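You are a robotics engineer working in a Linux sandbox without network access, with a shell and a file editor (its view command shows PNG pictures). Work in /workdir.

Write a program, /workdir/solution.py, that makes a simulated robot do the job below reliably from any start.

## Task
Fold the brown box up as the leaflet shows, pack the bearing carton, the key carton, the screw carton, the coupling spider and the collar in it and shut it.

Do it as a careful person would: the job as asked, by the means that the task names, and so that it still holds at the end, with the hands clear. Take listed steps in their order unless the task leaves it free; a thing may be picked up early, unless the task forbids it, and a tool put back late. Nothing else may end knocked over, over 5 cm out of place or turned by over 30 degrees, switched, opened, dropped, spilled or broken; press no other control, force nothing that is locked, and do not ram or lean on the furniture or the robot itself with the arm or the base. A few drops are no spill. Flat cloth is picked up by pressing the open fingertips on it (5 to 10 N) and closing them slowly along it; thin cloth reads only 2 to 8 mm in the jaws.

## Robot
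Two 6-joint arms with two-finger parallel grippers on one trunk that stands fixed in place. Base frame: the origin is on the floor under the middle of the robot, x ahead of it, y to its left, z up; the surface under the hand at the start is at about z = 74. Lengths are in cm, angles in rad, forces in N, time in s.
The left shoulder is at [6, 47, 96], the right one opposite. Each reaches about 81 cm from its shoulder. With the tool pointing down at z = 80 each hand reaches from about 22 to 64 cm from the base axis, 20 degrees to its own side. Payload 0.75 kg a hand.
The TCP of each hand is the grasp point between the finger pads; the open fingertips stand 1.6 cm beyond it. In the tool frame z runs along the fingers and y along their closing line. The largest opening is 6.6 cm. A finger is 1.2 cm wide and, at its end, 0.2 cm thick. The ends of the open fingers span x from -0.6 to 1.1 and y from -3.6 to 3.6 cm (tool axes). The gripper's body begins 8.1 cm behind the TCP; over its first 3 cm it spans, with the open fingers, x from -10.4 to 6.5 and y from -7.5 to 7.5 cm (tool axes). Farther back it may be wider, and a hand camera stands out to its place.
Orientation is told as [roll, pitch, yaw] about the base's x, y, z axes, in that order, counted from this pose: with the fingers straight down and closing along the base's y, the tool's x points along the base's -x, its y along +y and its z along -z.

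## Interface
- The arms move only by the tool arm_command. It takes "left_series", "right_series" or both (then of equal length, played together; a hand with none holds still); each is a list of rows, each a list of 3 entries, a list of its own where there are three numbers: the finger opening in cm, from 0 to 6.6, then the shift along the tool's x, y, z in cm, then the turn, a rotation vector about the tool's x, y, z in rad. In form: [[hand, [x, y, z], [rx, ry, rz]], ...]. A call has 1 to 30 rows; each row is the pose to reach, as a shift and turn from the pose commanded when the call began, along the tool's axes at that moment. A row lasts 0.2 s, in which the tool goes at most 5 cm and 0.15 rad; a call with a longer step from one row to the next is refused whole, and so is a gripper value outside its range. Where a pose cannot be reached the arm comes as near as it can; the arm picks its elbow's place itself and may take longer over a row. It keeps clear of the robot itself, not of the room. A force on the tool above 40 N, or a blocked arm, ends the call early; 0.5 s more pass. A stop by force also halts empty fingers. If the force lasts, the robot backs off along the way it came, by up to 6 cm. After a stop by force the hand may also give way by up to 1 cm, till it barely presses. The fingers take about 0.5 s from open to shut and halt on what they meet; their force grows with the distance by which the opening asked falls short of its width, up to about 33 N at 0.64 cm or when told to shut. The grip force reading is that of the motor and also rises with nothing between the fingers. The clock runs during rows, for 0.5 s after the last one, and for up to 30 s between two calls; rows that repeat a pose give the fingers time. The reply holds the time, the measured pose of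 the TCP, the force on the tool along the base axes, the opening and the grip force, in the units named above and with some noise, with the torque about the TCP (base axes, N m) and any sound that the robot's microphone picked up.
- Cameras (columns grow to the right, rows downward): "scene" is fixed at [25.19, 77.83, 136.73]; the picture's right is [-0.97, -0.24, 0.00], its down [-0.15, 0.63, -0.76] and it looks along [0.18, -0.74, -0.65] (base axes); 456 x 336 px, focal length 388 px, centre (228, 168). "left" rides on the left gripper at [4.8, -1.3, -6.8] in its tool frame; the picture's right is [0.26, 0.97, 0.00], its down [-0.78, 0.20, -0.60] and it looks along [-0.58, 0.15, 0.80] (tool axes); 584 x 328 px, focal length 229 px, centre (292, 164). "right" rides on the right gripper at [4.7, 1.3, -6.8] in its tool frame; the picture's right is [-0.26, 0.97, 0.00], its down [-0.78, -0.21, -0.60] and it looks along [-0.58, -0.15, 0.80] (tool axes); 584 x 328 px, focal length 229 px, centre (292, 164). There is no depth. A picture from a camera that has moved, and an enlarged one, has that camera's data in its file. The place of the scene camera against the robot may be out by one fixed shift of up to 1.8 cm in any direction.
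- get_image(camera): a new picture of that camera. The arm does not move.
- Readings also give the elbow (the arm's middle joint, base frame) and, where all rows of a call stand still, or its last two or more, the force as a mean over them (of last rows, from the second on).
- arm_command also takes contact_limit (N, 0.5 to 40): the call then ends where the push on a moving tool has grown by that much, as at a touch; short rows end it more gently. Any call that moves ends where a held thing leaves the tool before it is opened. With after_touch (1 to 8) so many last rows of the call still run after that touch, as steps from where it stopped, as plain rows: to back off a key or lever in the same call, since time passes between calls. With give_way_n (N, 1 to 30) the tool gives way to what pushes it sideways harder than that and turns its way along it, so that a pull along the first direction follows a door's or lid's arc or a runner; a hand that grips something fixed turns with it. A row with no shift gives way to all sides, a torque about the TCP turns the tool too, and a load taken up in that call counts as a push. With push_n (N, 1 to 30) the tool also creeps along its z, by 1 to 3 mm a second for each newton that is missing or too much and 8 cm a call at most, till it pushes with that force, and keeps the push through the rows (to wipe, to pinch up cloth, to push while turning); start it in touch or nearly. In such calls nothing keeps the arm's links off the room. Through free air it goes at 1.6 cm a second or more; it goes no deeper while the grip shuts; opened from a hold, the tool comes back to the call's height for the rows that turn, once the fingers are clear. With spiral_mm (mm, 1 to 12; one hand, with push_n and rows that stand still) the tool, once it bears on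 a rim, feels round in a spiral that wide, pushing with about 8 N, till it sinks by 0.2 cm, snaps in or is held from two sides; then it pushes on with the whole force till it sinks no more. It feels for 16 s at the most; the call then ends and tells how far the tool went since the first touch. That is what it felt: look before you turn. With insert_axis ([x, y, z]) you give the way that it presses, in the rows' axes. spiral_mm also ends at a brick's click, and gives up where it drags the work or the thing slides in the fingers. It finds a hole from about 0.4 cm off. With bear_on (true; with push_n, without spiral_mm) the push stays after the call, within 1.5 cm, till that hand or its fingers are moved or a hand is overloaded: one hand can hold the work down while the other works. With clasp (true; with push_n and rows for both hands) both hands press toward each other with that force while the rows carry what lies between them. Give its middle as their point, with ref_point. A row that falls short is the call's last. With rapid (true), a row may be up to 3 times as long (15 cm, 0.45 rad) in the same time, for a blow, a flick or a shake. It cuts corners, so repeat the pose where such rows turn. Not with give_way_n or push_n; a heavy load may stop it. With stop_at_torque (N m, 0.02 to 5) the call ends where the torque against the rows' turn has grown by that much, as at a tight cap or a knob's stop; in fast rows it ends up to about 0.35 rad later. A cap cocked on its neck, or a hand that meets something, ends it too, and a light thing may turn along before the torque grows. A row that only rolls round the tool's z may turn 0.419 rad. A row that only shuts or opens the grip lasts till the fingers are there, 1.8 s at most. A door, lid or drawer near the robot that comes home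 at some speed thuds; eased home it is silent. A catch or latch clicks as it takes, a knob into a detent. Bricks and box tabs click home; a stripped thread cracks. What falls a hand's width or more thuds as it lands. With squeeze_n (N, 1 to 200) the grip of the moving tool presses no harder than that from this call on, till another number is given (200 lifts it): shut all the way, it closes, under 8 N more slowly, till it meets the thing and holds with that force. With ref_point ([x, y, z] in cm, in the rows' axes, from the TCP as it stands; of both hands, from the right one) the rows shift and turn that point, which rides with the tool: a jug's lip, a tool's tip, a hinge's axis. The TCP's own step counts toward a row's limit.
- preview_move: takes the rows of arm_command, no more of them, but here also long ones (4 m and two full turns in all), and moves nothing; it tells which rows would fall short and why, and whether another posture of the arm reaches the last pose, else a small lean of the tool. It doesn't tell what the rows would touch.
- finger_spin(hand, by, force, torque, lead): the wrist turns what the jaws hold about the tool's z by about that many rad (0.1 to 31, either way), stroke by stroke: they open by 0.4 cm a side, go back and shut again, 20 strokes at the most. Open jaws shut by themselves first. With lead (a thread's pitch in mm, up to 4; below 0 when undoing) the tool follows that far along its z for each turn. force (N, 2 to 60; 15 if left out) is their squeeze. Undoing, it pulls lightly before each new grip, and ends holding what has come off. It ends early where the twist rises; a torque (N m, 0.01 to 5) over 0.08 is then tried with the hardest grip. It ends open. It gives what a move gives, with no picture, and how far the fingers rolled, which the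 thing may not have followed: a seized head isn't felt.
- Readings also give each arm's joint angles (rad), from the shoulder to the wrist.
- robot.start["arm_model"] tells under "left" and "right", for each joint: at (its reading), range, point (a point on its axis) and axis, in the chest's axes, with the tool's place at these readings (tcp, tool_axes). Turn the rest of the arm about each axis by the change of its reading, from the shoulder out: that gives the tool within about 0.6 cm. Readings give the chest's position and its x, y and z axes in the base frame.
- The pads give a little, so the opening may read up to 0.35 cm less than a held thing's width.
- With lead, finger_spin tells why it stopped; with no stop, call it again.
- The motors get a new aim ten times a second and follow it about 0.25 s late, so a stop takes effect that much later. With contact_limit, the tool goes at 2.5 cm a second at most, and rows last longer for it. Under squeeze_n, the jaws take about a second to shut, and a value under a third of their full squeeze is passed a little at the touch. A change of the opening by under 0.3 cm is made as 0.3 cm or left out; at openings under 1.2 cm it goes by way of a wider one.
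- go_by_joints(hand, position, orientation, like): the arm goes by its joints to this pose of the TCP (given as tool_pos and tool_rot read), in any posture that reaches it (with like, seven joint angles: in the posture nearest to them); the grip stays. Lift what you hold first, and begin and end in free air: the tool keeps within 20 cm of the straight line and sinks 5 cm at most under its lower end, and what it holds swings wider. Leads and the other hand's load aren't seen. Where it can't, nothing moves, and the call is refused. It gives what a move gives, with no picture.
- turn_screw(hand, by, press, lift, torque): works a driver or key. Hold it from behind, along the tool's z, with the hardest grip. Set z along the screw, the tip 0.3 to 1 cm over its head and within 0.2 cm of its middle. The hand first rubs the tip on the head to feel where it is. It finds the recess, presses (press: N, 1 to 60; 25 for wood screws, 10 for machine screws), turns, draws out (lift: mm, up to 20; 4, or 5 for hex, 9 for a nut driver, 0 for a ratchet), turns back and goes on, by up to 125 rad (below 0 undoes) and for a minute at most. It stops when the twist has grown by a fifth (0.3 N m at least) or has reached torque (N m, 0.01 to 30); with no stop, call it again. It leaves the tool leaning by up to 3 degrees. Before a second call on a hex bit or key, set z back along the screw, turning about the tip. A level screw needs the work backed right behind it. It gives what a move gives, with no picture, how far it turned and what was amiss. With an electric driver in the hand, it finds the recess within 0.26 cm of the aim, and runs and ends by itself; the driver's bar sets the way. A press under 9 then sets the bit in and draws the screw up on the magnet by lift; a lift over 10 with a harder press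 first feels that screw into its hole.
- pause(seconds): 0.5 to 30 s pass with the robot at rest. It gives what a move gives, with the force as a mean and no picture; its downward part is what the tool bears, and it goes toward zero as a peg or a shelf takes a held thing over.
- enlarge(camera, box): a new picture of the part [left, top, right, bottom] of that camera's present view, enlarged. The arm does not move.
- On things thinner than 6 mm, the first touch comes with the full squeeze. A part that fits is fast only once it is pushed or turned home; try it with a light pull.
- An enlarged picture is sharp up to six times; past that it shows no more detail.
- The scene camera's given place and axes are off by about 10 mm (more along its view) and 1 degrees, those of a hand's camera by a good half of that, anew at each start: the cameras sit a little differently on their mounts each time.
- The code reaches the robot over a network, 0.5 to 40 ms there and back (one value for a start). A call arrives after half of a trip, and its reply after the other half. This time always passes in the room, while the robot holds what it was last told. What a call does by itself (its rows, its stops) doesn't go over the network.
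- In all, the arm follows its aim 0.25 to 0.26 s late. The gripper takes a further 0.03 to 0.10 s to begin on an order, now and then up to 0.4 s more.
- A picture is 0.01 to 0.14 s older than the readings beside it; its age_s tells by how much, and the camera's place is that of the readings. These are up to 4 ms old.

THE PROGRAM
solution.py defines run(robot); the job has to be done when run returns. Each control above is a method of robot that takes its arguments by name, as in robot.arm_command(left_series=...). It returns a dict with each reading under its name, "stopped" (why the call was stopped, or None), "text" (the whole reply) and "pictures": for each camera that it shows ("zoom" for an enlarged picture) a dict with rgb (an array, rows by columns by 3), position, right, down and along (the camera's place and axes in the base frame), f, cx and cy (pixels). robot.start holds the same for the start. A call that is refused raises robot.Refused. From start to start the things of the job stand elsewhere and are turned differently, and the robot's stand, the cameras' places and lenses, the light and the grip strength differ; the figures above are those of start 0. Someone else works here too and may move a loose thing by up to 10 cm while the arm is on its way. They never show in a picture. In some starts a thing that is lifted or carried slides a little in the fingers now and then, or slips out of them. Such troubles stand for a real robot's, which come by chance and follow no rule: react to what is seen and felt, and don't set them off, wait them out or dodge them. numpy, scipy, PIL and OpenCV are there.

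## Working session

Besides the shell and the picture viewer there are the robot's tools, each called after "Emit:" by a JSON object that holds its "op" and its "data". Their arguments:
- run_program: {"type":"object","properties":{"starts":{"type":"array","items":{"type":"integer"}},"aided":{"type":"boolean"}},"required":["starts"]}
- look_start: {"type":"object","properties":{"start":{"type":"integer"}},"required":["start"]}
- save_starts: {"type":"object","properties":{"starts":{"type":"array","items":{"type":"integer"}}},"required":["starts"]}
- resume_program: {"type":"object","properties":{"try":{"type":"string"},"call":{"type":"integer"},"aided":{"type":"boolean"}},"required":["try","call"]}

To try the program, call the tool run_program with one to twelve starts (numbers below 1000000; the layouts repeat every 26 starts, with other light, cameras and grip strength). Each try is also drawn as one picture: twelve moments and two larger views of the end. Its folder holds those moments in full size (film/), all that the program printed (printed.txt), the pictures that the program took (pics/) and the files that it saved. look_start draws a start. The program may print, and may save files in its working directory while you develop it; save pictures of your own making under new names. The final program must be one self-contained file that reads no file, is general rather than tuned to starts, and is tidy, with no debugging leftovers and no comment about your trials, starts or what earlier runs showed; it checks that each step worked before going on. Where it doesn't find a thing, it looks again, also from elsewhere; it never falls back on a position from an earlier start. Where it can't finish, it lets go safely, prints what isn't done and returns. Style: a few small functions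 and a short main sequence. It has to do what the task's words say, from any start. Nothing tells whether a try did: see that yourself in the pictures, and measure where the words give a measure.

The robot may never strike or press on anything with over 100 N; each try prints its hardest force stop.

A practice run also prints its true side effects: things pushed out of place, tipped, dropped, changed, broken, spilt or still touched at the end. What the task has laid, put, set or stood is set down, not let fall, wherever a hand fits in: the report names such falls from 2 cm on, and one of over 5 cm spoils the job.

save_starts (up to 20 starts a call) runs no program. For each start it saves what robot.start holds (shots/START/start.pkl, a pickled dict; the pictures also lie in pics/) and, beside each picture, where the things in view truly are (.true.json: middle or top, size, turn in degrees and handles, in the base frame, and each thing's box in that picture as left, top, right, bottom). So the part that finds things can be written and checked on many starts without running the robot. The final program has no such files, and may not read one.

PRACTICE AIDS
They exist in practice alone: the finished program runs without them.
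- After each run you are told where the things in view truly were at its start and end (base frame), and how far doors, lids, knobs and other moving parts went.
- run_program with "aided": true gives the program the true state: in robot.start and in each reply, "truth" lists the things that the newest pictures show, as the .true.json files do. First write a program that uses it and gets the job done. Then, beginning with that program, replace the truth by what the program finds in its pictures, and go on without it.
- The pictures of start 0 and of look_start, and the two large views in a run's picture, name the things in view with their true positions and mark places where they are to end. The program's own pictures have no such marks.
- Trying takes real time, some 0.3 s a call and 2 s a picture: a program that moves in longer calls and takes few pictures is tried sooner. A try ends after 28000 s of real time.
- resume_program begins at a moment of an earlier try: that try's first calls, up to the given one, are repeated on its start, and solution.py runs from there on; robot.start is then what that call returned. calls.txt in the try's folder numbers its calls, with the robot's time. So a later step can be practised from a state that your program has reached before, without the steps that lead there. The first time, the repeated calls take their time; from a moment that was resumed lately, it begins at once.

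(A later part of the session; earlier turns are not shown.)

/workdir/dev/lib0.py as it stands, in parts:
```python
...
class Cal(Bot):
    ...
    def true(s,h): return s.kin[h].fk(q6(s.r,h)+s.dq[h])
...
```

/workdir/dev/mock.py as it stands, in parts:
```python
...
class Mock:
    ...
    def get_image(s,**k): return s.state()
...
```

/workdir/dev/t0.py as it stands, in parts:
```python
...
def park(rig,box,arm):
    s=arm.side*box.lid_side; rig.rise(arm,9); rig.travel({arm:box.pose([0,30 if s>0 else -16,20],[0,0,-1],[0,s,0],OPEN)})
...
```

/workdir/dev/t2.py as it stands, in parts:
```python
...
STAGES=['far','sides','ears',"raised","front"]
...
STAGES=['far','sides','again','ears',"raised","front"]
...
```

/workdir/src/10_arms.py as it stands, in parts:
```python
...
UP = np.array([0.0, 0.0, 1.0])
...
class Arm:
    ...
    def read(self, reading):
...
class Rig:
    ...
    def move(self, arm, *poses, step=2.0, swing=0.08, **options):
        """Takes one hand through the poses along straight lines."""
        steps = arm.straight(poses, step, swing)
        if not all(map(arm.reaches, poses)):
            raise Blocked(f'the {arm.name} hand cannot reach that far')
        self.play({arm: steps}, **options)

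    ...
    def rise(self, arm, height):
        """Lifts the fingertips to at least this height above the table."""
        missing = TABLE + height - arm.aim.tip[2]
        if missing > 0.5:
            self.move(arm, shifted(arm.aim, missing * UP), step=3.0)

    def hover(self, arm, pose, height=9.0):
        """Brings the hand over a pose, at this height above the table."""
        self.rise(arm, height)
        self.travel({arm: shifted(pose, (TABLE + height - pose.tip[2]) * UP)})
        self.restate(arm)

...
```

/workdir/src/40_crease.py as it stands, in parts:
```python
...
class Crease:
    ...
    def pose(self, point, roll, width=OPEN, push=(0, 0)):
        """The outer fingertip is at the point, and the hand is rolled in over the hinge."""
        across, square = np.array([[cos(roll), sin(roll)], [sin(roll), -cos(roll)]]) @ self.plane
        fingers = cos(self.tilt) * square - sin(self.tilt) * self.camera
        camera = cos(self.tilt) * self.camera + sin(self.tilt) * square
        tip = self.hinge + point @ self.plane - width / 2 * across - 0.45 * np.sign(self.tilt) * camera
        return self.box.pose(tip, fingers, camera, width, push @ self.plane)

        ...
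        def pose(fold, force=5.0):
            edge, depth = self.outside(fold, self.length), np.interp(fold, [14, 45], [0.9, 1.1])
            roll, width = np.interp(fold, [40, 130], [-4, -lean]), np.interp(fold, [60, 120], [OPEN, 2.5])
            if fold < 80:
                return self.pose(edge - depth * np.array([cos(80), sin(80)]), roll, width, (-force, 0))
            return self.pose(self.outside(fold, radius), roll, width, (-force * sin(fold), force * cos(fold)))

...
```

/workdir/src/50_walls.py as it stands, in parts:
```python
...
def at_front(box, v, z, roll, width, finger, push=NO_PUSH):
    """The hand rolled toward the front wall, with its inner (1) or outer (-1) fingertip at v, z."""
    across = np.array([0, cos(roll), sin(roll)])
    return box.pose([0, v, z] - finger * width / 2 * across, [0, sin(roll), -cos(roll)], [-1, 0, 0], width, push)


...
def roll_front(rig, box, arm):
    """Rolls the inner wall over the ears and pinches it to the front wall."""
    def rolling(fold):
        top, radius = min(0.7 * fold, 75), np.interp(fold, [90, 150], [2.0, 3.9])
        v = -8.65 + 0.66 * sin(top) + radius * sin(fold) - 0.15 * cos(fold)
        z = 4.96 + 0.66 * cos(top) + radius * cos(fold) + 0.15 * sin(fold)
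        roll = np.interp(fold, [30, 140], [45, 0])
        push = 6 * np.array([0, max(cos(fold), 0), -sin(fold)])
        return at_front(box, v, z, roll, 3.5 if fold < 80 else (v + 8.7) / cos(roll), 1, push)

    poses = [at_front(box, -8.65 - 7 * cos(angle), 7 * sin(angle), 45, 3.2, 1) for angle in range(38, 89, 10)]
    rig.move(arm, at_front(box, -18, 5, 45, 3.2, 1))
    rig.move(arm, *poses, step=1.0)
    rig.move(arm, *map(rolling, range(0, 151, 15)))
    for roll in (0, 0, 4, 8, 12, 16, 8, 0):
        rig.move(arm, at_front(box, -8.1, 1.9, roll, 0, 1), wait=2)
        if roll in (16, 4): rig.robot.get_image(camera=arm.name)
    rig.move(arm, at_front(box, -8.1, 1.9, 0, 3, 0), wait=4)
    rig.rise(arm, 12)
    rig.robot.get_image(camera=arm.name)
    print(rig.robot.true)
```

```bash
cd /workdir && cat dev/h.py dev/t0.py dev/t1.py dev/t2.py dev/mk.py; cat o
```

```text
# ================= dev harness =================
import sys, pickle, base64, traceback, time, inspect
np.set_printoptions(precision=2, suppress=True, linewidth=200)
def F(v,n=1): return ' '.join(f'%.{n}f'%a for a in v)
SHORT={'front wall':'fw','wall top':'wt','inner wall':'iw','back wall':'bw','lid':'lid','flap':'flap','far side':'fs','near side':'ns','far front ear':'ffe','near front ear':'nfe','far back ear':'fbe','near back ear':'nbe','far wing':'fwg','near wing':'nwg'}
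class Spy:
    def __init__(s,robot):
        s.r=robot; s.start=robot.start; s.n=0; s.true={}; s.place=None; s.side=1; s.things={}; s.shown={}; s.fresh=set(); s.verbose=True; s.rig=None; s.log=[]; s.tilt=0
        s.scene=robot.start.get('pictures',{}).get('scene'); s.note(robot.start)
    def note(s,r):
        th={t['name']:t for t in r.get('truth',[])}; s.things.update(th); s.fresh=set()
        if 'brown box' in th:
            b=th['brown box']; c=np.array(b['centre']); num=0; s.tilt=b['tilt']
            for n,d in(('back wall',8.65j),('front wall',-8.65j),('left side',-8.15),('right side',8.15)):
                if 'brown box '+n in th: num+=complex(*(np.array(th['brown box '+n]['pivot'])-c)[:2])*np.conj(d)
            y=np.degrees(np.angle(num)) if num else b['yaw']; s.side=1 if abs(y)<90 else -1
            s.place=np.array([c[0],c[1],(y+90)%180-90]); s.fresh.add('floor')
        for k,t in th.items():
            if k.startswith('brown box ') and 'now' in t:
                k=k[10:].replace('lid wing','wing').replace('lid flap','flap').replace('right','far' if s.side>0 else 'near').replace('left','near' if s.side>0 else 'far'); s.true[k]=t['now']; s.fresh.add(k)
    def news(s):
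        o=[f'{SHORT[k]}={v:.0f}' for k,v in s.true.items() if abs(v-s.shown.get(k,0))>1.9]
        s.shown.update({k:v for k,v in s.true.items() if abs(v-s.shown.get(k,0))>1.9})
        if s.place is not None and np.abs((s.place-s.shown.get('place',0))*[1,1,.3]).max()>.25: s.shown['place']=s.place; o.append('@'+F(s.place))
        if s.tilt>1: o.append(f'tilt{s.tilt}')
        return ' '.join(o)
    def __getattr__(s,name):
        def call(**k):
            r=getattr(s.r,name)(**k); s.n+=1; s.note(r)
            if name=='arm_command':
                st=[f for f in inspect.stack(0)[1:] if f.function not in('play','move','travel')][0]; o=[]
                for a in s.rig.arms:
                    a.read(r)
                    if a.name+'_series' in k: o.append(f"{a.name[0]} e[{F(a.pose().tip-a.aim.tip)}] F[{F(a.force,0)}] w{a.width:.2f} g{a.grip:.0f}")
                extra=[l[:150] for l in r['text'].split('\n') if not l.startswith(('clock','left_','right_','chest','left joints','right joints','stops so far'))]
                s.log.append((s.n,st.function,[tuple(a.pose()) for a in s.rig.arms],dict(s.true),s.place,s.side))
                if s.verbose and (st.function not in('hover','rise','bear_on_both','land','park') or extra): print(s.n,st.function,*o,s.news(),*extra)
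            return r
        return call
    def zoom(s,P,half=16):
        p=s.scene;d=np.array(P)-p['position'];z=d@p['along'];x=(d@p['right'])/z*p['f']+p['cx'];y=(d@p['down'])/z*p['f']+p['cy'];k=half/z*p['f']
        return s.enlarge(camera='scene',box=[max(0,int(x-k*1.357)),max(0,int(y-k)),min(456,int(x+k*1.357)),min(336,int(y+k))])
def checkpoint(rig,box,tag,**more):
    s=rig.robot; print('CHECKPOINT',tag,s.n)
    if not MOCK: pickle.dump(dict(n=s.n,arms=[{k:(tuple(v) if k=='aim' else v) for k,v in a.__dict__.items()} for a in rig.arms],box=box.__dict__,more=more,spy={k:s.__dict__[k] for k in('true','place','side','shown','things')},scene={k:v for k,v in s.scene.items() if k!='rgb'}),open(f'cp_{tag}.pkl','wb'))
def run(robot):
    global MOCK
    MOCK=robot.__class__.__name__=='Mock'; out=sys.stdout
    if not MOCK: sys.stdout=open('out.txt','w',buffering=1)
    spy=Spy(robot); box=None; st=RESUME and pickle.loads(base64.b64decode(RESUME))
    if st:
        rig=Rig.__new__(Rig); rig.robot=spy; rig.arms=[Arm.__new__(Arm) for _ in 'lr']; rig.heard=''
        for a,d in zip(rig.arms,st['arms']): a.__dict__.update(d); a.aim=Pose(*a.aim)
        box=Box([0,0,0],1); box.__dict__.update(st['box']); spy.__dict__.update(st['spy']); spy.n=st['n']; spy.scene=st['scene']; spy.more=st['more']
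        if MOCK: robot.put(rig.arms)
    else: rig=Rig(spy)
    spy.rig=rig; spy.verbose=not MOCK
    if MOCK: robot.spy=spy
    try: trial(rig,box,spy)
    except Failed as e: print("FAILED",e,[f.name for f in traceback.extract_tb(e.__traceback__)])
    except Exception: print(traceback.format_exc()[-700:])
    finally:
        sys.stdout=out
        if not MOCK: pickle.dump(spy.log,open('log.pkl','wb'))
DQ17={'left':[2.68,0.68,-1.18,-6.29,0.96,-2.56],'right':[-0.54,1.23,-2.01,-0.66,3.41,1.63]}
def tlook(rig,box,cam=None):
    s=rig.robot
    if cam: s.get_image(camera=cam)
    if not MOCK: box.place=s.place.copy(); box.folds.update(s.true)
def start17(rig):
    for a in rig.arms: a.offsets=np.radians(DQ17[a.name])*[-a.side,1,1,-a.side,1,-a.side]; a.take_stock(); rig.restate(a)
    return Box([34.8,2,2.45],1)
def park(rig,box,arm):
    s=arm.side*box.lid_side; rig.rise(arm,9); rig.travel({arm:box.pose([0,30 if s>0 else -16,20],[0,0,-1],[0,s,0],OPEN)})
def pick(rig,box,arm,hinge,out,L,cam):
    c=Crease(rig,box,arm,hinge,out,L,cam,10)
    rig.hover(arm,c.pose((L,0),0)); tlook(rig,box,arm.name)
    c.pick_up(); rig.rise(arm,9); tlook(rig,box)
def trial(rig,box,spy):
    todo=STAGES[STAGES.index(spy.more['stage'])+1:] if box else STAGES
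    box=box or start17(rig)
    for st in todo: globals()['s_'+st](rig,box,*rig.arms); checkpoint(rig,box,st,stage=st)
def bring(rig,box,arm,goal,tol=.9):
    for i in range(4):
        tlook(rig,box); e=(box.place-goal)*[1,.5,.2]
        if np.abs(e).max()<tol: break
        drag(rig,box,arm,goal,(0,-2),10,-1)
    tlook(rig,box)
def side(rig,box,back,front,s):
    pick(rig,box,front,(8.15*s,-1),(s,0),4.85,(0,-1)); park(rig,box,front)
    pin(rig,box,back,(-s,3),-36,-1); tlook(rig,box)
    Crease(rig,box,front,(8.15*s,-2),(s,0),4.85,(0,1),-25).swing(141,14)
    park(rig,box,front); park(rig,box,back)
def s_far(rig,box,back,front):
    park(rig,box,back)
    bring(rig,box,front,[34,-8,0]); side(rig,box,back,front,1)
    bring(rig,box,front,[39,-8,0]); tlook(rig,box)
def s_sides(rig,box,back,front):
    side(rig,box,back,front,-1)
    bring(rig,box,front,[34,-5,0]); tlook(rig,box)
    pick(rig,box,front,(0,-14.12),(0,-1),4.38,(-1,0))
    park(rig,box,front)
def s_ears(rig,box,back,front):
    tlook(rig,box,'left')
    hold(rig,box,front,(0,-11.5),25,1); tlook(rig,box)
    for where in('far','near'): turn_ear(rig,box,back,where,'back'); tlook(rig,box)
    park(rig,box,front); park(rig,box,back); tlook(rig,box,'right')
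    hold(rig,box,back,(0,15),-10,-1); tlook(rig,box)
    for where in('far','near'): turn_ear(rig,box,front,where,'front'); tlook(rig,box)
    park(rig,box,front); park(rig,box,back); tlook(rig,box,'left'); tlook(rig,box,'right')
def s_raised(rig,box,back,front):
    pin(rig,box,back,(0,7),-22,-1); tlook(rig,box)
    raise_front(rig,box,front)
def s_front(rig,box,back,front):
    roll_front(rig,box,front)
STAGES=['far','sides','ears',"raised","front"]
def side(rig,box,back,front,s):
    pick(rig,box,front,(8.15*s,-1),(s,0),4.85,(0,-1)); park(rig,box,front)
    pin(rig,box,back,(-s,3),-36,-1); tlook(rig,box)
    Crease(rig,box,front,(8.15*s,-2),(s,0),4.85,(0,1),-25).swing(141,14)
    park(rig,box,front); park(rig,box,back)
def s_far(rig,box,back,front):
    park(rig,box,back)
    bring(rig,box,front,[34,-8,0]); side(rig,box,back,front,1)
    bring(rig,box,front,[39,-8,0]); tlook(rig,box)
def s_sides(rig,box,back,front):
    side(rig,box,back,front,-1)
    bring(rig,box,front,[34,-5,0]); tlook(rig,box)
    pick(rig,box,front,(0,-14.12),(0,-1),4.38,(-1,0))
    park(rig,box,front)
def s_ears(rig,box,back,front):
    tlook(rig,box,'left')
    hold(rig,box,front,(0,-11.5),25,1); tlook(rig,box)
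    for where in('far','near'): turn_ear(rig,box,back,where,'back'); tlook(rig,box)
    park(rig,box,front); park(rig,box,back); tlook(rig,box,'right')
    hold(rig,box,back,(0,15),-10,-1); tlook(rig,box)
    for where in('far','near'): turn_ear(rig,box,front,where,'front'); tlook(rig,box)
    park(rig,box,front); park(rig,box,back); tlook(rig,box,'left'); tlook(rig,box,'right')
def s_raised(rig,box,back,front):
    pin(rig,box,back,(0,7),-22,-1); tlook(rig,box)
    raise_front(rig,box,front)
def s_front(rig,box,back,front):
    roll_front(rig,box,front)
STAGES=['far','sides','ears',"raised","front"]
def s_again(rig,box,back,front):
    for s in (1,-1):
        if s<0: bring(rig,box,front,[39,-8,0]); park(rig,box,front)
        tlook(rig,box,'right')
        pin(rig,box,back,(-s,3),-36,-1); tlook(rig,box)
        c=Crease(rig,box,front,(8.15*s,-2),(s,0),4.85,(0,1),-25); rig.hover(front,c.pose((5.5,0),-4)); tlook(rig,box,'right'); c.swing(150,24)
        park(rig,box,front); park(rig,box,back)
    bring(rig,box,front,[34,-5,0]); park(rig,box,front)
STAGES=['far','sides','again','ears',"raised","front"]
def s_seat(rig,box,back,front):
    spy=rig.robot
    p=lambda z,f: box.pose([0,-8.15,z],-UP,[0,-1,0],5,-f*UP)
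    rig.hover(front,p(5.2,0)); rig.move(front,p(6,0)); 
    for f in (0,8,16,24): rig.move(front,p(5.1,f),step=.4); print([l for l in rig.heard.split('\n') if 'oint' not in l and not l.startswith(('left_','right_','chest'))])
    rig.rise(front,12); spy.get_image(camera='right'); print(spy.true)
    park(rig,box,front); park(rig,box,back)
def s_picked(rig,box,back,front):
    bring(rig,box,front,[38.5,-10,0]); park(rig,box,front)
    pick(rig,box,back,(7.7,25),(1,0),4.1,(0,1))
    pick(rig,box,back,(0,29.75),(0,1),3.97,(1,0))
    park(rig,box,back); bring(rig,box,front,[38.5,-10,0]); park(rig,box,front)
    pick(rig,box,back,(-7.7,22),(-1,0),4.1,(0,1))
    park(rig,box,back)
def s_wings(rig,box,back,front):
    tlook(rig,box,'left')
    pin(rig,box,front,(0,18.5),36,1); tlook(rig,box)
    for hinge,out,L,cam,tilt,lean in(((7.7,24),(1,0),4.1,(0,-1),-22,4),((-7.7,25),(-1,0),4.1,(0,-1),-18,4),((0,29.75),(0,1),3.97,(1,0),5,20)):
        c=Crease(rig,box,back,hinge,out,L,cam,tilt); c.swing(162,8,lean); tlook(rig,box,'left'); print(rig.robot.true)
    park(rig,box,back); park(rig,box,front)
STAGES+=['seat','picked','wings']
"""mk.py experiment [run-prefix checkpoint]"""
import sys,glob,base64,pickle
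src=''.join(open(f).read() for f in sorted(glob.glob('/workdir/src/*.py')))
if len(sys.argv)>1:
    res=None
    if len(sys.argv)>3:
        f=sorted(glob.glob(f'/workdir/runs/{sys.argv[2]}*/cp_{sys.argv[3]}.pkl'))[-1]; res=base64.b64encode(open(f,'rb').read()); print('resume',f.split('/')[-2],'call',pickle.load(open(f,'rb'))['n'])
    src+=open('/workdir/dev/h.py').read()+f'RESUME={res!r}\n'+open('/workdir/dev/t0.py').read()+open(f'/workdir/dev/{sys.argv[1]}.py').read()
open('/workdir/solution.py','w').write(src.rstrip('\n')+'\n')
#!/bin/sh
cut -c1-${2:-200} $(ls -d runs/${1:-}* | tail -1)/out.txt
```

View /workdir/start0/pics/000_scene.png

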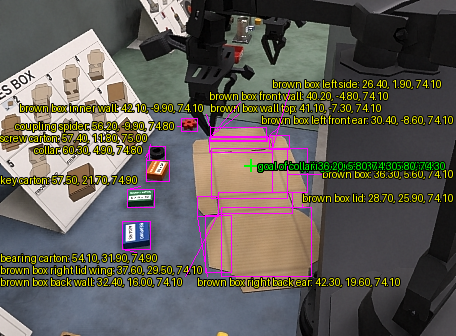

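```bash
cd /workdir && cat dev/an.py dev/geo.py dev/mock.py dev/cl.py dev/show.py dev/lay.py; cat /tmp/b.py; ls runs/052_start17 runs/051_start17 runs/051_start17/pics; ./o 051
```

```text
import sys; sys.path.insert(0,'/workdir/dev')
from lib0 import *
from PIL import Image
HALF=[(0,-18.5),(2.72,-18.5),(2.95,-18.8),(6.0,-18.8),(6.27,-18.5),(7.56,-18.5),(7.93,-14.12),(7.93,-13.45),(8.3,-13.45),(8.32,-9.1),(8.19,-8.65),(8.19,-8.33),(8.53,-8.33),(8.55,-14.13),(11.8,-14.13),(12.8,-12.13),(12.8,-8.33),(13.0,-8.33),(13.0,8.32),(12.82,8.32),(12.82,11.88),(11.8,13.85),(8.57,13.85),(8.55,8.32),(8.18,8.32),(8.18,13.45),(7.82,13.45),(7.82,14.08),(8.6,14.3),(9.25,14.7),(10.18,15.66),(10.97,16.9),(11.8,18.47),(11.8,27.55),(7.85,29.05),(7.82,29.75),(7.3,29.75),(6.1,33.72),(0,33.72)]
OUT=np.array(HALF+[(-u,v) for u,v in HALF[-2:0:-1]])
def proj(p,P):
    d=P-p['position'];z=d@p['along']
    return np.stack([(d@p['right'])/z*p['f']+p['cx']-.5,(d@p['down'])/z*p['f']+p['cy']-.5],-1),z
def dense(poly,step=.25):
    P=[];N=[]
    for a,b in zip(poly,np.roll(poly,-1,0)):
        L=np.linalg.norm(b-a);n=max(1,int(L/step));t=(b-a)/L
        for i in range(n):P.append(a+(b-a)*(i+.5)/n);N.append([t[1],-t[0]])
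    return np.array(P),np.array(N)
def truebox(tr):
    th={t['name']:t for t in tr};b=th['brown box'];y=np.radians(b['yaw'])
    return np.array(b['centre'][:2]+[74.]),y
def sheet(ims,nc,name='view/a.png',scale=1):
    ims=[np.asarray(i) for i in ims]
    h=max(i.shape[0] for i in ims);w=max(i.shape[1] for i in ims)
    W=Image.new('RGB',(w*nc,h*((len(ims)+nc-1)//nc)))
    for i,m in enumerate(ims):W.paste(Image.fromarray(m),((i%nc)*w,(i//nc)*h))
    if scale!=1:W=W.resize((int(W.width*scale),int(W.height*scale)),Image.LANCZOS)
    W.save('/workdir/'+name)
from scipy.optimize import least_squares
from scipy import ndimage as ndi
from scipy.spatial import cKDTree
SLOT=[np.array([(2.63,-8.15),(2.63,-7.66),(6.36,-7.66),(6.36,-8.15)]),np.array([(-6.36,-8.15),(-6.36,-7.66),(-2.63,-7.66),(-2.63,-8.15)])]
def cardness(rgb):
    f=rgb.astype(np.float32);R,G,B=f[...,0],f[...,1],f[...,2]
    s=R+G+B+30
    m=((R-B)/s>.07)&((R-B)/s<.3)&((G-B)/(R-B+1e-3)>.4)&((G-B)/(R-B+1e-3)<.75)&(R>70)
    return m
def edgepts(p):
    rgb=p['rgb'];m=cardness(cv2.GaussianBlur(rgb,(0,0),.7))
    m=cv2.morphologyEx(m.astype(np.uint8),cv2.MORPH_OPEN,np.ones((3,3)))
    dark=cv2.morphologyEx((rgb.max(2)<55).astype(np.uint8),cv2.MORPH_OPEN,np.ones((9,9)))
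    dark=cv2.dilate(dark,np.ones((13,13)))
    cs,_=cv2.findContours(m,cv2.RETR_LIST,cv2.CHAIN_APPROX_NONE)
    x=np.vstack([c[:,0] for c in cs if len(c)>25]);h,w=m.shape
    x=x[(x[:,0]>3)&(x[:,0]<w-4)&(x[:,1]>3)&(x[:,1]<h-4)];x=x[dark[x[:,1],x[:,0]]==0]
    g=cv2.GaussianBlur(rgb[...,0].astype(np.float32),(0,0),.8)
    gx,gy=cv2.Sobel(g,-1,1,0),cv2.Sobel(g,-1,0,1)
    n=-np.c_[gx[x[:,1],x[:,0]],gy[x[:,1],x[:,0]]];L=np.linalg.norm(n,axis=1);k=L>40;x=x[k];n=n[k]/L[k,None]
    t=np.arange(-2,2.01,.25);X=x[:,None]+t[None,:,None]*n[:,None]
    G=ndi.map_coordinates(np.hypot(gx,gy),[X[...,1],X[...,0]],order=3)
    return x+t[G.argmax(1)][:,None]*n,n
MP,MN=[np.vstack(a) for a in zip(dense(OUT,.05),dense(SLOT[0],.05),dense(SLOT[1],.05))]
def moved(p,x,piv):
    R=rv(x[3:]);q=dict(p)
    for k in('right','down','along'):q[k]=R@p[k]
    q['position']=piv+R@(p['position']-piv)+x[:3];return q
def fitcam(p,c,y,piv):
    e,n=edgepts(p);Rz=rv([0,0,y]);W=np.c_[MP,np.full(len(MP),.3)]@Rz.T+c;WN=np.c_[MN,np.zeros(len(MN))]@Rz.T
    WT=np.cross([0,0,1],WN);best=None
    for trial in range(5):
      x=np.r_[0,0,0,np.random.randn(3)*.04*(trial>0)]
      for sc in[30,20,20,12,12,8,5,3,2,1,1,.7]:
        q=moved(p,x,piv);a,z=proj(q,W);t=proj(q,W+.01*WT)[0]-a;b=proj(q,W+.01*WN)[0]-a
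        m=np.c_[t[:,1],-t[:,0]];m/=np.linalg.norm(m,axis=1)[:,None];m*=np.sign((m*b).sum(1))[:,None]
        ok=np.where(z>2)[0];d,i=cKDTree(np.c_[a[ok],m[ok]*sc*2]).query(np.c_[e,n*sc*2]);i=ok[i]
        w=1/(1+(d/sc)**2)
        def f(x): return np.r_[((proj(moved(p,x,piv),W[i])[0]-e)*m[i]).sum(1)*w/sc**.5,x[:3]/.6*2,x[3:]/.06*2]
        s=least_squares(f,x,max_nfev=3);x=s.x
      sc=(d<1.2).mean()
      if best is None or sc>best[1]+.01:best=(x,sc,np.sqrt(np.diag(np.linalg.inv(s.jac.T@s.jac))),(W[i][d<1.2],e[d<1.2],m[i][d<1.2]))
      if sc>.75:break
    return best
"""offline geometry: gripper, box, renderer"""
import numpy as np, cv2
from scipy.spatial import ConvexHull, cKDTree
from scipy.spatial.transform import Rotation as Rot
from PIL import Image
def rv(v): return Rot.from_rotvec(v).as_matrix()
def cub(x0,x1,y0,y1,z0,z1): return np.array([[x,y,z] for x in(x0,x1) for y in(y0,y1) for z in(z0,z1)],float)
def gripper(w):
    """convex parts in the tool frame (TCP origin)"""
    P=[]
    for s in(1,-1):
        f=[]
        for z,x0,x1,y0,y1 in((1.6,-.1,.8,0,.15),(-3.4,-2.2,1.7,.35,2.3),(-4.9,-2.7,2.7,.45,2.6),(-5.6,-2.4,2.4,.5,2.6)):
            f+=[[x,s*(w/2+y),z] for x in(x0,x1) for y in(y0,y1)]
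        P.append(np.array(f))
    for s in(1,-1): P.append(cub(-1.9,1.9,s*(w/2+.6),s*(w/2+2.6),-8.1,-5.6))
    P+=[cub(-3,3,-7.5,7.5,-10.6,-8.1),cub(3,6.5,-2.3,2.3,-9.9,-7.2),cub(-11.2,-3,-2.3,2.3,-13.6,-9.2),cub(-3.7,2.5,-2.5,2.5,-21,-10.6)]
    return P
def faces(P):
    H=ConvexHull(P);return [P[s] for s in H.simplices]
def cloud(parts,d=.5):
    o=[]
    for P in parts:
        for t in faces(P):
            n=max(1,int(max(np.linalg.norm(t-np.roll(t,1,0),axis=1))/d))
            a,b=np.meshgrid(np.arange(n+1),np.arange(n+1));k=a+b<=n
            o.append(t[0]+a[k,None]/n*(t[1]-t[0])+b[k,None]/n*(t[2]-t[0]))
    o=np.vstack(o);return o[np.unique(np.round(o/(d*.6)),axis=0,return_index=True)[1]]
def mir(p): return [(-u,v) for u,v in p[::-1]]
def sym(p): return p+mir(p)
FE=[(8.54,-8.32),(8.54,-14.13),(11.8,-14.13),(12.8,-12.13),(12.8,-8.32)];BE=[(12.8,8.32),(12.8,11.88),(11.8,13.85),(8.55,13.85),(8.55,8.32)]
SD=[(8.15,-8.32),(13,-8.32),(13,8.32),(8.15,8.32)];WG=[(7.7,14.08),(8.6,14.3),(9.25,14.7),(10.18,15.66),(10.97,16.9),(11.8,18.47),(11.8,27.55),(7.7,29.1)]
PAN={'floor':(None,0,0,sym([(8.15,-8.65),(8.15,8.65)])),'rs':('floor',(8.15,0),(0,-1),SD),'ls':('floor',(-8.15,0),(0,1),mir(SD)),
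'rfe':('rs',(0,-8.32),(-1,0),FE),'lfe':('ls',(0,-8.32),(-1,0),mir(FE)),'rbe':('rs',(0,8.32),(1,0),BE),'lbe':('ls',(0,8.32),(1,0),mir(BE)),
'fw':('floor',(0,-8.65),(-1,0),sym([(8.3,-13.46),(8.3,-8.65)])),'wt':('fw',(0,-13.46),(-1,0),sym([(7.93,-14.12),(7.93,-13.46)])),'iw':('wt',(0,-14.12),(-1,0),sym([(7.56,-18.5),(7.93,-14.12)])),
'bw':('floor',(0,8.65),(1,0),sym([(8.18,8.65),(8.18,13.45)])),'lid':('bw',(0,13.45),(1,0),sym([(7.7,13.45),(7.7,29.75)])),'flap':('lid',(0,29.75),(1,0),sym([(7.3,29.75),(6.1,33.72)])),
'rw':('lid',(7.7,0),(0,-1),WG),'lw':('lid',(-7.7,0),(0,1),mir(WG))}
def frames(ang):
    T={}
    for n,(par,pv,ax,poly) in PAN.items():
        if par is None:T[n]=(np.eye(3),np.array([0,0,.15]));continue
        R,t=T[par];Q=rv(np.array([*ax,0.])*np.radians(ang.get(n,0)));p=np.array([*pv,0.]);T[n]=(R@Q,t+R@(p-Q@p))
    return T
def boxparts(ang):
    T=frames(ang);return {n:np.array([[u,v,z] for u,v in PAN[n][3] for z in(-.15,.15)])@T[n][0].T+T[n][1] for n in PAN}
def render(items,az,el,c,scale=11,size=(440,360)):
    az,el=np.radians([az,el]);d=np.array([np.cos(az)*np.cos(el),np.sin(az)*np.cos(el),np.sin(el)]);r=np.array([-np.sin(az),np.cos(az),0]);up=np.cross(d,r)
    W,H=size;im=np.full((H,W,3),235,np.uint8);Z=np.full((H,W),-1e9);ID=np.zeros((H,W));L=np.array([.3,.5,.8])
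    for k,(P,col) in enumerate(items):
        Hh=ConvexHull(P)
        for s,e in zip(Hh.simplices,Hh.equations):
            n=e[:3]
            if n@d<=1e-3:continue
            t=P[s]-c;x=np.c_[t@r*scale+W/2,H/2-t@up*scale];m=np.zeros((H,W),np.uint8);cv2.fillConvexPoly(m,np.round(x*16).astype(np.int32),1,shift=4)
            yy,xx=np.nonzero(m);z=(n@t[0]-(xx-W/2)/scale*(n@r)-(H/2-yy)/scale*(n@up))/(n@d);z=np.clip(z,(t@d).min(),(t@d).max());g=z>Z[yy,xx]
            Z[yy[g],xx[g]]=z[g];im[yy[g],xx[g]]=np.clip(np.array(col)*(.7+.2*(n@L)+.15*(n@d)),0,255);ID[yy[g],xx[g]]=k+1
    e=(ID!=np.roll(ID,1,0))|(ID!=np.roll(ID,1,1));im[e]=im[e]//2
    return im
"""kinematic dry run of solution.py"""
import sys,pickle,runpy,inspect; sys.path.insert(0,'/workdir/dev')
from lib0 import *
from geo import gripper,cloud,cKDTree
CL={w:cloud(gripper(w),1.) for w in range(8)}
class Mock:
    def __init__(s,n):
        s.start=pickle.load(open(f'/workdir/shots/{n}/start.pkl','rb'));s.start['truth']=[];s.q={h:joints(s.start,h) for h in SIDE};s.w={h:6.6 for h in SIDE}
    def put(s,arms):
        for a in arms: s.q[a.name]=ik(a.name,*a.told)
    def state(s):
        r=dict(s.start);r['text']='clock'
        for h in SIDE:
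            p,R=fk(h,s.q[h]);g=-SIDE[h];r[h+'_tool_pos']=p;r[h+'_tool_rot']=to_rpy(R);r[h+'_joint angles']=np.insert(s.q[h]*[g,1,1,g,1,g],2,0);r[h+'_width']=s.w[h]
        return r
    def arm_command(s,**k):
        for h in SIDE:
            if h+'_series' in k:
                P=fk(h,s.q[h]);w,d,a=k[h+'_series'][-1];s.q[h]=iknear(h,P[0]+P[1]@d,P[1]@rv(a),s.q[h]);s.w[h]=w
        return s.state()
    def get_image(s,**k): return s.state()
    enlarge=pause=go_by_joints=get_image
g=runpy.run_path('/workdir/solution.py');play=g['Rig'].play
def check(rig,paths,**k):
    worst=[99,99,9,99,0]
    for a in rig.arms: a.trim=0
    for i in range(max(map(len,paths.values()))):
        C=[]
        for a in rig.arms:
            p=paths[a][min(i,len(paths[a])-1)] if a in paths else a.aim;c=CL[int(round(max(0,p.width)))];C.append((c-TIP)@p.axes.T+p.tip)
            if a in paths:
                worst[0]=min(worst[0],np.maximum(C[-1][:,0]-18,C[-1][:,2]-83.3).min());worst[3]=min(worst[3],C[-1][c[:,2]<-7,2].min()-74);q=a.joints(p)-a.offsets;worst[2]=min(worst[2],q[4]);worst[4]=max(worst[4],q[1])
        worst[1]=min(worst[1],cKDTree(C[0]).query(C[1][::2],distance_upper_bound=5)[0].min())
    if worst[0]<1.2 or worst[1]<2 or worst[2]<.22 or worst[3]<1.2 or worst[4]>1.12: print('call',rig.robot.n+1,[f.function for f in inspect.stack(0)[1:6] if f.function not in('play','move','travel')][:2],'platform %.1f hands %.1f q5 %.2f body z %.1f q2 %.2f'%tuple(worst))
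    return play(rig,paths,**k)
g['Rig'].play=check
g['run'](Mock(int(sys.argv[1])))
import sys; sys.path[:0]=['/workdir','/workdir/dev']
from solution import *
from geo import gripper,cloud,boxparts
CL={w:cloud(gripper(w),.9) for w in range(8)}
def pts(p): return (CL[int(round(p.width))]-FINGERTIP)@p.axes.T+p.tip
def gap(p,others):
    T=cKDTree(pts(p)); return min(T.query(pts(o)[::2],distance_upper_bound=6)[0].min() for o in others)
def stroke(c,most):
    L=c.length
    return [c.pose((L,0),-4),c.pose(c.outside(24,L),17),c.pose(c.outside(48,L),35,6)]+[c.pose(c.outside(f,L-1.1),-4,np.interp(f,[60,120],[6.6,2.5])) for f in(60,90,115,most)]
if __name__=='__main__':
  b=Box([34,-8,0],1)
  for cam,tilt in((-1,12),(-1,20),(1,-12),(1,-20)):
    S=stroke(Crease(None,b,None,(8.15,-2),(1,0),4.85,(0,cam),tilt),141)
    for pc in(-1,1):
        print('work cam',cam,tilt,'pin cam',pc,[[round(gap(pressing(b,(u,v),-35,pc,0,0)._replace(width=1.5),S),1) for v in(-1,1,3)] for u in(-2,0)])
import sys; sys.path.insert(0,'/workdir/dev')
from an import *
import glob
d=sorted(glob.glob('/workdir/runs/*'))[-1] if sys.argv[1]=='-' else sorted(glob.glob('/workdir/runs/'+sys.argv[1]+'*'))[-1]
fs=[f for f in sorted(glob.glob(d+'/pics/*.png')) if '/000_' not in f and any(k in f.split('/')[-1] for k in sys.argv[2].split(','))]
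fs=eval('fs['+sys.argv[3]+']') if ':' in sys.argv[3] else [fs[int(i)] for i in sys.argv[3].split(',')]
ims=[]
for f in fs:
    im=np.array(Image.open(f).convert('RGB'));im=((im/255.)**.75*255).astype(np.uint8)
    if im.shape[1]>456 and any('zoom' in g or 'scene' in g for g in fs): im=np.ascontiguousarray(im[:,64:520])
    cv2.putText(im,f.split('/')[-1][:-4],(4,14),0,.5,(255,255,0),1);ims.append(im)
sheet(ims,int(sys.argv[4]) if len(sys.argv)>4 else 4,scale=float(sys.argv[5]) if len(sys.argv)>5 else .75)
import sys,json,glob; sys.path.insert(0,'/workdir/dev')
from an import *
def load(n):
    th={}
    for f in glob.glob(f'/workdir/shots/{n}/pics/*.true.json'):
        d=json.load(open(f))
        for t in (d if isinstance(d,list) else d['things']): th[t['name']]=t
    return th
COL={'bearing carton':(0,60,220),'key carton':(0,150,0),'screw carton':(240,120,0),'coupling spider':(220,0,0),'collar':(0,0,0)}
if __name__=='__main__':
  ims=[]
  for n in range(26):
    th=load(n);im=np.full((130,220,3),255,np.uint8);k=2
    px=lambda P:np.round(np.c_[(55-np.array(P)[:,1])*k,(78-np.array(P)[:,0])*k]*8).astype(np.int32)
    b=th['brown box'];R=rv([0,0,np.radians(b['yaw'])])[:2,:2]
    cv2.fillPoly(im,[px(OUT@R.T+b['centre'][:2])],(200,170,120),cv2.LINE_AA,3)
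    cv2.polylines(im,[px(OUT+[37.5,-10])],True,(120,120,120),1,cv2.LINE_AA,3)
    for s in(1,-1):
        a=np.linspace(0,6.3,90);cv2.polylines(im,[px(np.c_[6+60*np.cos(a),47*s+60*np.sin(a)])],False,(180,200,255),1,cv2.LINE_AA,3)
    for name,c in COL.items():
        if name not in th: print(n,'no',name);continue
        t=th[name];R=rv([0,0,np.radians(t['yaw'])])[:2,:2];cv2.fillPoly(im,[px(np.array([[1,1],[1,-1],[-1,-1],[-1,1]])*t['size'][:2]/2@R.T+t['centre'][:2])],c,cv2.LINE_AA,3)
    cv2.line(im,(0,116),(220,116),(0,0,0));cv2.rectangle(im,(0,0),(219,129),(0,0,0));cv2.putText(im,str(n),(3,14),0,.5,(0,0,0));ims.append(im)
  sheet(ims,6)
import sys; sys.path.insert(0,'/workdir/dev')
from an import *
res=pickle.load(open('/tmp/res.pkl','rb'))
def cam(kin,r,h,dq,mt):
    p=r['pictures'][h];q=q6(r,h);a,A=kin.fk(q);b,B=kin.fk(q+dq)
    Rm=rv(mt[3:]);o=dict(p)
    for k in('right','down','along'):o[k]=B@Rm@A.T@p[k]
    o['position']=b+B@(A.T@(p['position']-a)+mt[:3]);return o,b-a
for s in res:
  st,_=pickle.load(open(f'runs/006_start{s}/log.pkl','rb'))
  for h in('left','right'):
    kin=Kin(st['arm_model'][h]);D=[d for d in res[s] if d[0]==h and d[3]>.56]
    for mode in(0,1):
      def f(x,rep=False):
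        out=[]
        for j,(k,r,_,sc,sd,(W,e,m),cmd) in enumerate(D):
            dq=x[:6]+(x[12+6*j:18+6*j] if mode else 0)
            o,d=cam(kin,r,h,dq,x[6:12]);out.append(((proj(o,W[::6])[0]-e[::6])*m[::6]).sum(1))
        if rep:return np.array([np.sqrt((o**2).mean()) for o in out])
        return np.concatenate(out+[x[:6]/.1,x[6:9]/.3,x[9:12]/.01,x[12:]/.01])
      S=least_squares(f,np.zeros(12+mode*6*len(D)),loss='soft_l1');x=S.x
      print(s,h,mode,np.degrees(x[:6]),x[6:9],np.degrees(x[9:12]),f(x,True))
      if mode and s==17: print(np.degrees(x[12:].reshape(-1,6)))
runs/051_start17:
calls.txt
cp_front.pkl
film
film.png
log.pkl
out.txt
pics
printed.txt
solution.py

runs/051_start17/pics:
346_right.json
346_right.png
350_right.json
350_right.png
355_right.json
355_right.png

runs/052_start17:
calls.txt
cp_picked.pkl
cp_seat.pkl
cp_wings.pkl
film
film.png
log.pkl
out.txt
pics
printed.txt
solution.py
286 roll_front r e[0.3 -0.0 0.0] F[-4 -2 3] w3.16 g0 
287 roll_front r e[0.3 -0.1 0.2] F[-3 -5 3] w3.14 g0 fw=86
288 roll_front r e[0.1 -0.1 0.2] F[-3 -5 8] w2.63 g3 iw=50 wt=98 fw=90 ns=90
289 roll_front r e[0.1 0.3 0.1] F[2 4 -4] w1.88 g25 iw=65 wt=95
290 roll_front r e[0.1 0.3 0.1] F[1 3 -3] w1.88 g25 
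291 roll_front r e[0.1 0.2 0.2] F[1 2 -3] w1.48 g23 iw=86 wt=81
293 roll_front r e[0.2 0.0 0.3] F[3 3 2] w1.23 g17 iw=99 wt=73
294 roll_front r e[0.2 0.0 0.3] F[2 3 2] w1.20 g16 iw=104 wt=70
295 roll_front r e[0.2 0.1 0.3] F[3 4 1] w1.34 g20 
297 roll_front r e[0.2 -0.0 0.2] F[-3 -4 6] w1.12 g25 
298 roll_front r e[0.1 -0.1 0.1] F[-4 -6 4] w0.84 g24 iw=109
299 roll_front r e[0.1 -0.0 0.1] F[-4 -4 1] w3.02 g0 
{'inner wall': 108.4, 'wall top': 69.7, 'front wall': 89.8, 'near front ear': 89.6, 'lid': -0.3, 'back wall': 0.5, 'far front ear': 90.4, 'far wing': 0.3, 'far back ear': 88.6, 'flap': 0.0, 'near wing
CHECKPOINT front 301
```

```bash
cd /workdir && python - <<'E'
import re
s=open('src/50_walls.py').read()
a=s.index("    for roll in (0, 0, 4, 8, 12, 16, 8, 0):")
s=s[:a]+'''    for roll in (0, 4, 8, 4, 0, -4, -8, -12, -16, 0):
        rig.move(arm, at_front(box, -8.3, 1.5, roll, 0, 1), wait=2)
        print('   ', roll, [rig.robot.true[k] for k in ('front wall', 'wall top', 'inner wall')])
    rig.move(arm, at_front(box, -8.3, 1.9, 0, 3, 0), wait=4)
    rig.rise(arm, 12)
    rig.robot.get_image(camera=arm.name)
    print(rig.robot.true)
    rig.robot.pause(seconds=20)
    print(rig.robot.true)
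'''
open('src/50_walls.py','w').write(s)
E
python dev/mk.py t1 049 raised; sed -i 's/^STAGES+=.*//' dev/t2.py; python dev/mk.py t2 049 raised
```

```text
resume 049_start17 call 285
resume 049_start17 call 285
```

Emit:
{"op": "resume_program", "data": {"try": "049_start17", "call": 285, "aided": true}}

```text
start 17: the program ran to its end; ended at 675 s after 17 calls; force stops 0; side effects: spares box is still touched; picture: runs/053_start17/film.png
truly, at the start (base frame, cm): brown box middle [34.8, 2.0, 74.1], turned 2.0 degrees; bearing carton middle [59.6, 17.3, 74.9], turned -93.0 degrees; brown box inside top [34.8, 2.2, 74.3], turned 2.0 degrees; key carton middle [54.4, 9.2, 74.9], turned -106.0 degrees; screw carton middle [57.0, -0.6, 75.0], turned 59.0 degrees; coupling spider middle [59.1, -12.1, 74.8], turned 162.0 degrees; collar middle [57.5, -25.2, 74.8], turned -1.0 degrees; brown box inner wall middle [35.5, -14.5, 74.1], turned to 0.0 degrees (shut 90.0, open 0.0); brown box wall top middle [35.4, -11.8, 74.1], turned to -0.0 degrees (shut 90.0, open 0.0); brown box front wall middle [35.2, -9.0, 74.1], turned to -0.0 degrees (shut 90.0, open 0.0); brown box left front ear middle [24.7, -9.7, 74.1], turned to -0.0 degrees (shut 90.0, open 0.0); brown box lid middle [33.8, 23.6, 74.1], turned to 0.0 degrees (shut 90.0, open 0.0); brown box back wall middle [34.3, 13.1, 74.1], turned to -0.0 degrees (shut 90.0, open 0.0); brown box right front ear middle [45.8, -8.7, 74.1], turned to -0.0 degrees (shut 90.0, open 0.0); brown box right lid wing middle [43.4, 24.4, 74.1], turned to 0.0 degrees (shut 90.0, open 0.0); brown box right back ear middle [44.8, 13.5, 74.1], turned to 0.0 degrees (shut 90.0, open 0.0)
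truly, at the end (base frame, cm): brown box middle [34.4, -5.6, 74.1], turned -2.0 degrees; bearing carton middle [59.6, 17.3, 74.9], turned -93.0 degrees; brown box inside top [34.4, -5.4, 74.3], turned -2.0 degrees; key carton middle [54.4, 9.2, 74.9], turned -106.0 degrees; screw carton middle [57.0, -0.6, 75.0], turned 59.0 degrees; coupling spider middle [59.1, -12.1, 74.8], turned 162.0 degrees; collar middle [57.5, -25.2, 74.8], turned -1.0 degrees; brown box back wall middle [34.8, 5.5, 74.2], turned to 0.4 degrees (shut 90.0, open 0.0); brown box right back ear middle [40.2, 2.6, 76.6], turned to 88.6 degrees (shut 90.0, open 0.0); brown box left back ear middle [29.2, 3.0, 76.6], turned to 88.4 degrees (shut 90.0, open 0.0); brown box wall top middle [34.2, -13.9, 79.0], turned to 76.1 degrees (shut 90.0, open 0.0); brown box right side middle [42.6, -5.8, 76.6], turned to 89.6 degrees (shut 90.0, open 0.0); brown box inner wall middle [34.2, -13.5, 76.7], turned to 102.8 degrees (shut 90.0, open 0.0); brown box front wall middle [34.1, -14.2, 76.6], turned to 89.6 degrees (shut 90.0, open 0.0); brown box left side middle [26.3, -5.3, 76.6], turned to 89.6 degrees (shut 90.0, open 0.0); brown box lid middle [35.1, 16.1, 74.2], turned to -0.4 degrees (shut 90.0, open 0.0)
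truly, parts that move: brown box inner wall turns from 90 (shut) to 0 (open) degrees: 0 at the start, 0 to 110.5 on the way, 102.8 at the end; brown box wall top turns from 90 (shut) to 0 (open) degrees: -0 at the start, -0 to 98.1 on the way, 76.1 at the end; brown box front wall turns from 90 (shut) to 0 (open) degrees: -0 at the start, -0 to 90.5 on the way, 89.6 at the end; brown box left front ear turns from 90 (shut) to 0 (open) degrees: -0 at the start, -0 to 90 on the way, 89.6 at the end; brown box lid turns from 90 (shut) to 0 (open) degrees: 0 at the start, -0.4 to 0 on the way, -0.4 at the end; brown box back wall turns from 90 (shut) to 0 (open) degrees: -0 at the start, -0 to 0.4 on the way, 0.4 at the end; brown box right front ear turns from 90 (shut) to 0 (open) degrees: -0 at the start, -0 to -0 on the way, -0 at the end; brown box right lid wing turns from 90 (shut) to 0 (open) degrees: 0 at the start, 0 to 0 on the way, 0 at the end
```

```bash
cd /workdir && ./o
```

```text
286 roll_front r e[0.3 -0.0 0.0] F[-4 -2 3] w3.16 g0 
287 roll_front r e[0.3 -0.1 0.2] F[-4 -5 2] w3.14 g0 fw=85
288 roll_front r e[0.1 -0.1 0.1] F[-2 -4 8] w2.60 g2 iw=50 wt=98 fw=90 ns=90
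289 roll_front r e[0.1 0.6 0.5] F[3 6 2] w1.88 g25 iw=64 wt=95
    0 [88.7, 95.1, 64.5]
290 roll_front r e[0.2 0.4 0.6] F[1 3 2] w1.51 g23 iw=85 wt=81 fw=89
    4 [88.6, 81.3, 85.1]
291 roll_front r e[0.2 0.3 0.7] F[2 2 4] w1.26 g16 iw=98 wt=73
    8 [89.1, 73.3, 98.3]
292 roll_front r e[0.2 0.3 0.6] F[-4 -6 9] w1.26 g16 
    4 [89.1, 73.3, 98.4]
293 roll_front r e[0.2 0.2 0.5] F[-4 -6 8] w1.26 g17 
    0 [89.1, 73.2, 98.7]
294 roll_front r e[0.1 0.3 0.5] F[-5 -6 8] w1.29 g18 iw=101 wt=70 fw=90
    -4 [90.5, 70.5, 101.4]
295 roll_front r e[0.1 0.2 0.4] F[-5 -6 7] w1.37 g20 
    -8 [90.5, 70.4, 101.7]
296 roll_front r e[0.1 -0.1 0.4] F[-6 -9 7] w1.15 g22 iw=110
    -12 [90.5, 69.5, 110.5]
297 roll_front r e[0.1 -0.2 0.3] F[-6 -10 8] w1.34 g25 iw=102 wt=79
    -16 [90.5, 79.0, 101.5]
298 roll_front r e[0.3 0.1 0.4] F[3 3 1] w0.84 g25 iw=106 wt=75
    0 [89.8, 74.8, 105.5]
299 roll_front r e[0.1 -0.0 -0.1] F[4 4 -4] w3.05 g0 
{'inner wall': 103.7, 'wall top': 75.1, 'front wall': 89.6, 'near front ear': 89.6, 'lid': -0.3, 'back wall': 0.4, 'far front ear': 90.4, 'far wing': 0.3, 'far back ear': 88.6, 'flap': 0.0, 'near wing
{'inner wall': 102.8, 'wall top': 76.1, 'front wall': 89.6, 'near front ear': 89.6, 'lid': -0.3, 'back wall': 0.4, 'far front ear': 90.4, 'far wing': 0.3, 'far back ear': 88.6, 'flap': 0.0, 'near wing
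CHECKPOINT front 302
```

```bash
cd /workdir && cat >> dev/t2.py <<'E'
STAGES+=['seat']
def s_seat(rig,box,back,front):
    spy=rig.robot
    p=lambda z,f: box.pose([0,-8.15,z],-UP,[0,-1,0],5,-f*UP)
    rig.hover(front,p(5.2,0)); rig.move(front,p(6,0)); 
    for f in (0,4,8,12,16,24): rig.move(front,p(5.1,f),step=.4); print('   ',f, [rig.robot.true[k] for k in ('front wall', 'wall top', 'inner wall')],front.pose().tip[2]-74)
    rig.rise(front,12); spy.get_image(camera='right'); print(spy.true)
    park(rig,box,front); park(rig,box,back)
E
python dev/mk.py t2 053 front
```

```text
resume 053_start17 call 302
```

Emit:
{"op": "resume_program", "data": {"try": "053_start17", "call": 302, "aided": true}}

```text
start 17: the program ran to its end; ended at 701 s after 15 calls; force stops 0; side effects: none; picture: runs/054_start17/film.png
truly, at the start (base frame, cm): brown box middle [34.8, 2.0, 74.1], turned 2.0 degrees; bearing carton middle [59.6, 17.3, 74.9], turned -93.0 degrees; brown box inside top [34.8, 2.2, 74.3], turned 2.0 degrees; key carton middle [54.4, 9.2, 74.9], turned -106.0 degrees; screw carton middle [57.0, -0.6, 75.0], turned 59.0 degrees; coupling spider middle [59.1, -12.1, 74.8], turned 162.0 degrees; collar middle [57.5, -25.2, 74.8], turned -1.0 degrees; brown box inner wall middle [35.5, -14.5, 74.1], turned to 0.0 degrees (shut 90.0, open 0.0); brown box wall top middle [35.4, -11.8, 74.1], turned to -0.0 degrees (shut 90.0, open 0.0); brown box front wall middle [35.2, -9.0, 74.1], turned to -0.0 degrees (shut 90.0, open 0.0); brown box left front ear middle [24.7, -9.7, 74.1], turned to -0.0 degrees (shut 90.0, open 0.0); brown box lid middle [33.8, 23.6, 74.1], turned to 0.0 degrees (shut 90.0, open 0.0); brown box back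 wall middle [34.3, 13.1, 74.1], turned to -0.0 degrees (shut 90.0, open 0.0); brown box right front ear middle [45.8, -8.7, 74.1], turned to -0.0 degrees (shut 90.0, open 0.0); brown box right lid wing middle [43.4, 24.4, 74.1], turned to 0.0 degrees (shut 90.0, open 0.0); brown box right back ear middle [44.8, 13.5, 74.1], turned to 0.0 degrees (shut 90.0, open 0.0)
truly, at the end (base frame, cm): brown box middle [34.0, -5.0, 74.1], turned -2.0 degrees; bearing carton middle [59.6, 17.3, 74.9], turned -93.0 degrees; brown box inside top [34.0, -4.8, 74.3], turned -2.0 degrees; key carton middle [54.4, 9.2, 74.9], turned -106.0 degrees; screw carton middle [57.0, -0.6, 75.0], turned 59.0 degrees; coupling spider middle [59.1, -12.1, 74.8], turned 162.0 degrees; collar middle [57.5, -25.2, 74.8], turned -1.0 degrees; brown box wall top middle [33.8, -13.3, 79.0], turned to 90.3 degrees (shut 90.0, open 0.0); brown box front wall middle [33.8, -13.7, 76.6], turned to 89.4 degrees (shut 90.0, open 0.0); brown box inner wall middle [33.8, -12.9, 76.6], turned to 88.8 degrees (shut 90.0, open 0.0); brown box lid flap middle [35.0, 26.7, 74.2], turned to 0.0 degrees (shut 90.0, open 0.0); yellow hex key middle [30.5, 41.5, 80.0], turned -90.0 degrees; brown box lid middle [34.7, 16.6, 74.2], turned to -0.0 degrees (shut 90.0, open 0.0); brown box right lid wing middle [44.3, 16.7, 74.2], turned to 0.3 degrees (shut 90.0, open 0.0); brown box left lid wing middle [25.2, 17.3, 74.2], turned to 0.2 degrees (shut 90.0, open 0.0); brown box right side middle [42.2, -5.2, 76.6], turned to 89.6 degrees (shut 90.0, open 0.0)
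truly, parts that move: brown box inner wall turns from 90 (shut) to 0 (open) degrees: 0 at the start, 0 to 110.5 on the way, 88.8 at the end; brown box wall top turns from 90 (shut) to 0 (open) degrees: -0 at the start, -0 to 98.1 on the way, 90.3 at the end; brown box front wall turns from 90 (shut) to 0 (open) degrees: -0 at the start, -0 to 90.5 on the way, 89.4 at the end; brown box left front ear turns from 90 (shut) to 0 (open) degrees: -0 at the start, -0 to 90 on the way, 89.6 at the end; brown box lid turns from 90 (shut) to 0 (open) degrees: 0 at the start, -0.4 to 0 on the way, -0 at the end; brown box back wall turns from 90 (shut) to 0 (open) degrees: -0 at the start, -0 to 0.4 on the way, 0 at the end; brown box right front ear turns from 90 (shut) to 0 (open) degrees: -0 at the start, -0 to -0 on the way, -0 at the end; brown box right lid wing turns from 90 (shut) to 0 (open) degrees: 0 at the start, 0 to 0.3 on the way, 0.3 at the end
```

```bash
cd /workdir && ./o
```

```text
305 s_seat r e[0.1 0.0 0.1] F[0 0 3] w5.04 g0 iw=103
306 s_seat r e[0.1 0.1 0.1] F[1 0 1] w5.04 g0 
    0 [89.6, 76.2, 102.7] 5.1885056656823
307 s_seat r e[0.1 0.1 -0.1] F[1 2 8] w5.04 g1 iw=98 wt=81 heard: click, click
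    4 [89.5, 80.6, 98.4] 5.026038253970015
308 s_seat r e[0.1 0.1 -0.1] F[3 3 13] w5.04 g1 
    8 [89.6, 82.1, 97.0] 4.992571922981213
309 s_seat r e[0.1 0.1 -0.1] F[0 -0 16] w5.04 g0 iw=95 wt=84
    12 [89.4, 84.4, 94.7] 4.9646634377224785
310 s_seat r e[0.1 0.1 -0.2] F[2 3 20] w5.04 g0 iw=92 wt=87
    16 [89.4, 87.4, 91.7] 4.913772554851278
311 s_seat r e[0.1 0.1 -0.2] F[1 1 27] w5.04 g0 iw=89 wt=90
    24 [89.4, 90.2, 88.9] 4.882804579097993
{'inner wall': 88.8, 'wall top': 90.3, 'front wall': 89.4, 'near front ear': 89.6, 'lid': -0.3, 'back wall': 0.4, 'far front ear': 90.4, 'far wing': 0.3, 'far back ear': 88.6, 'flap': 0.0, 'near wing'
CHECKPOINT seat 317
```

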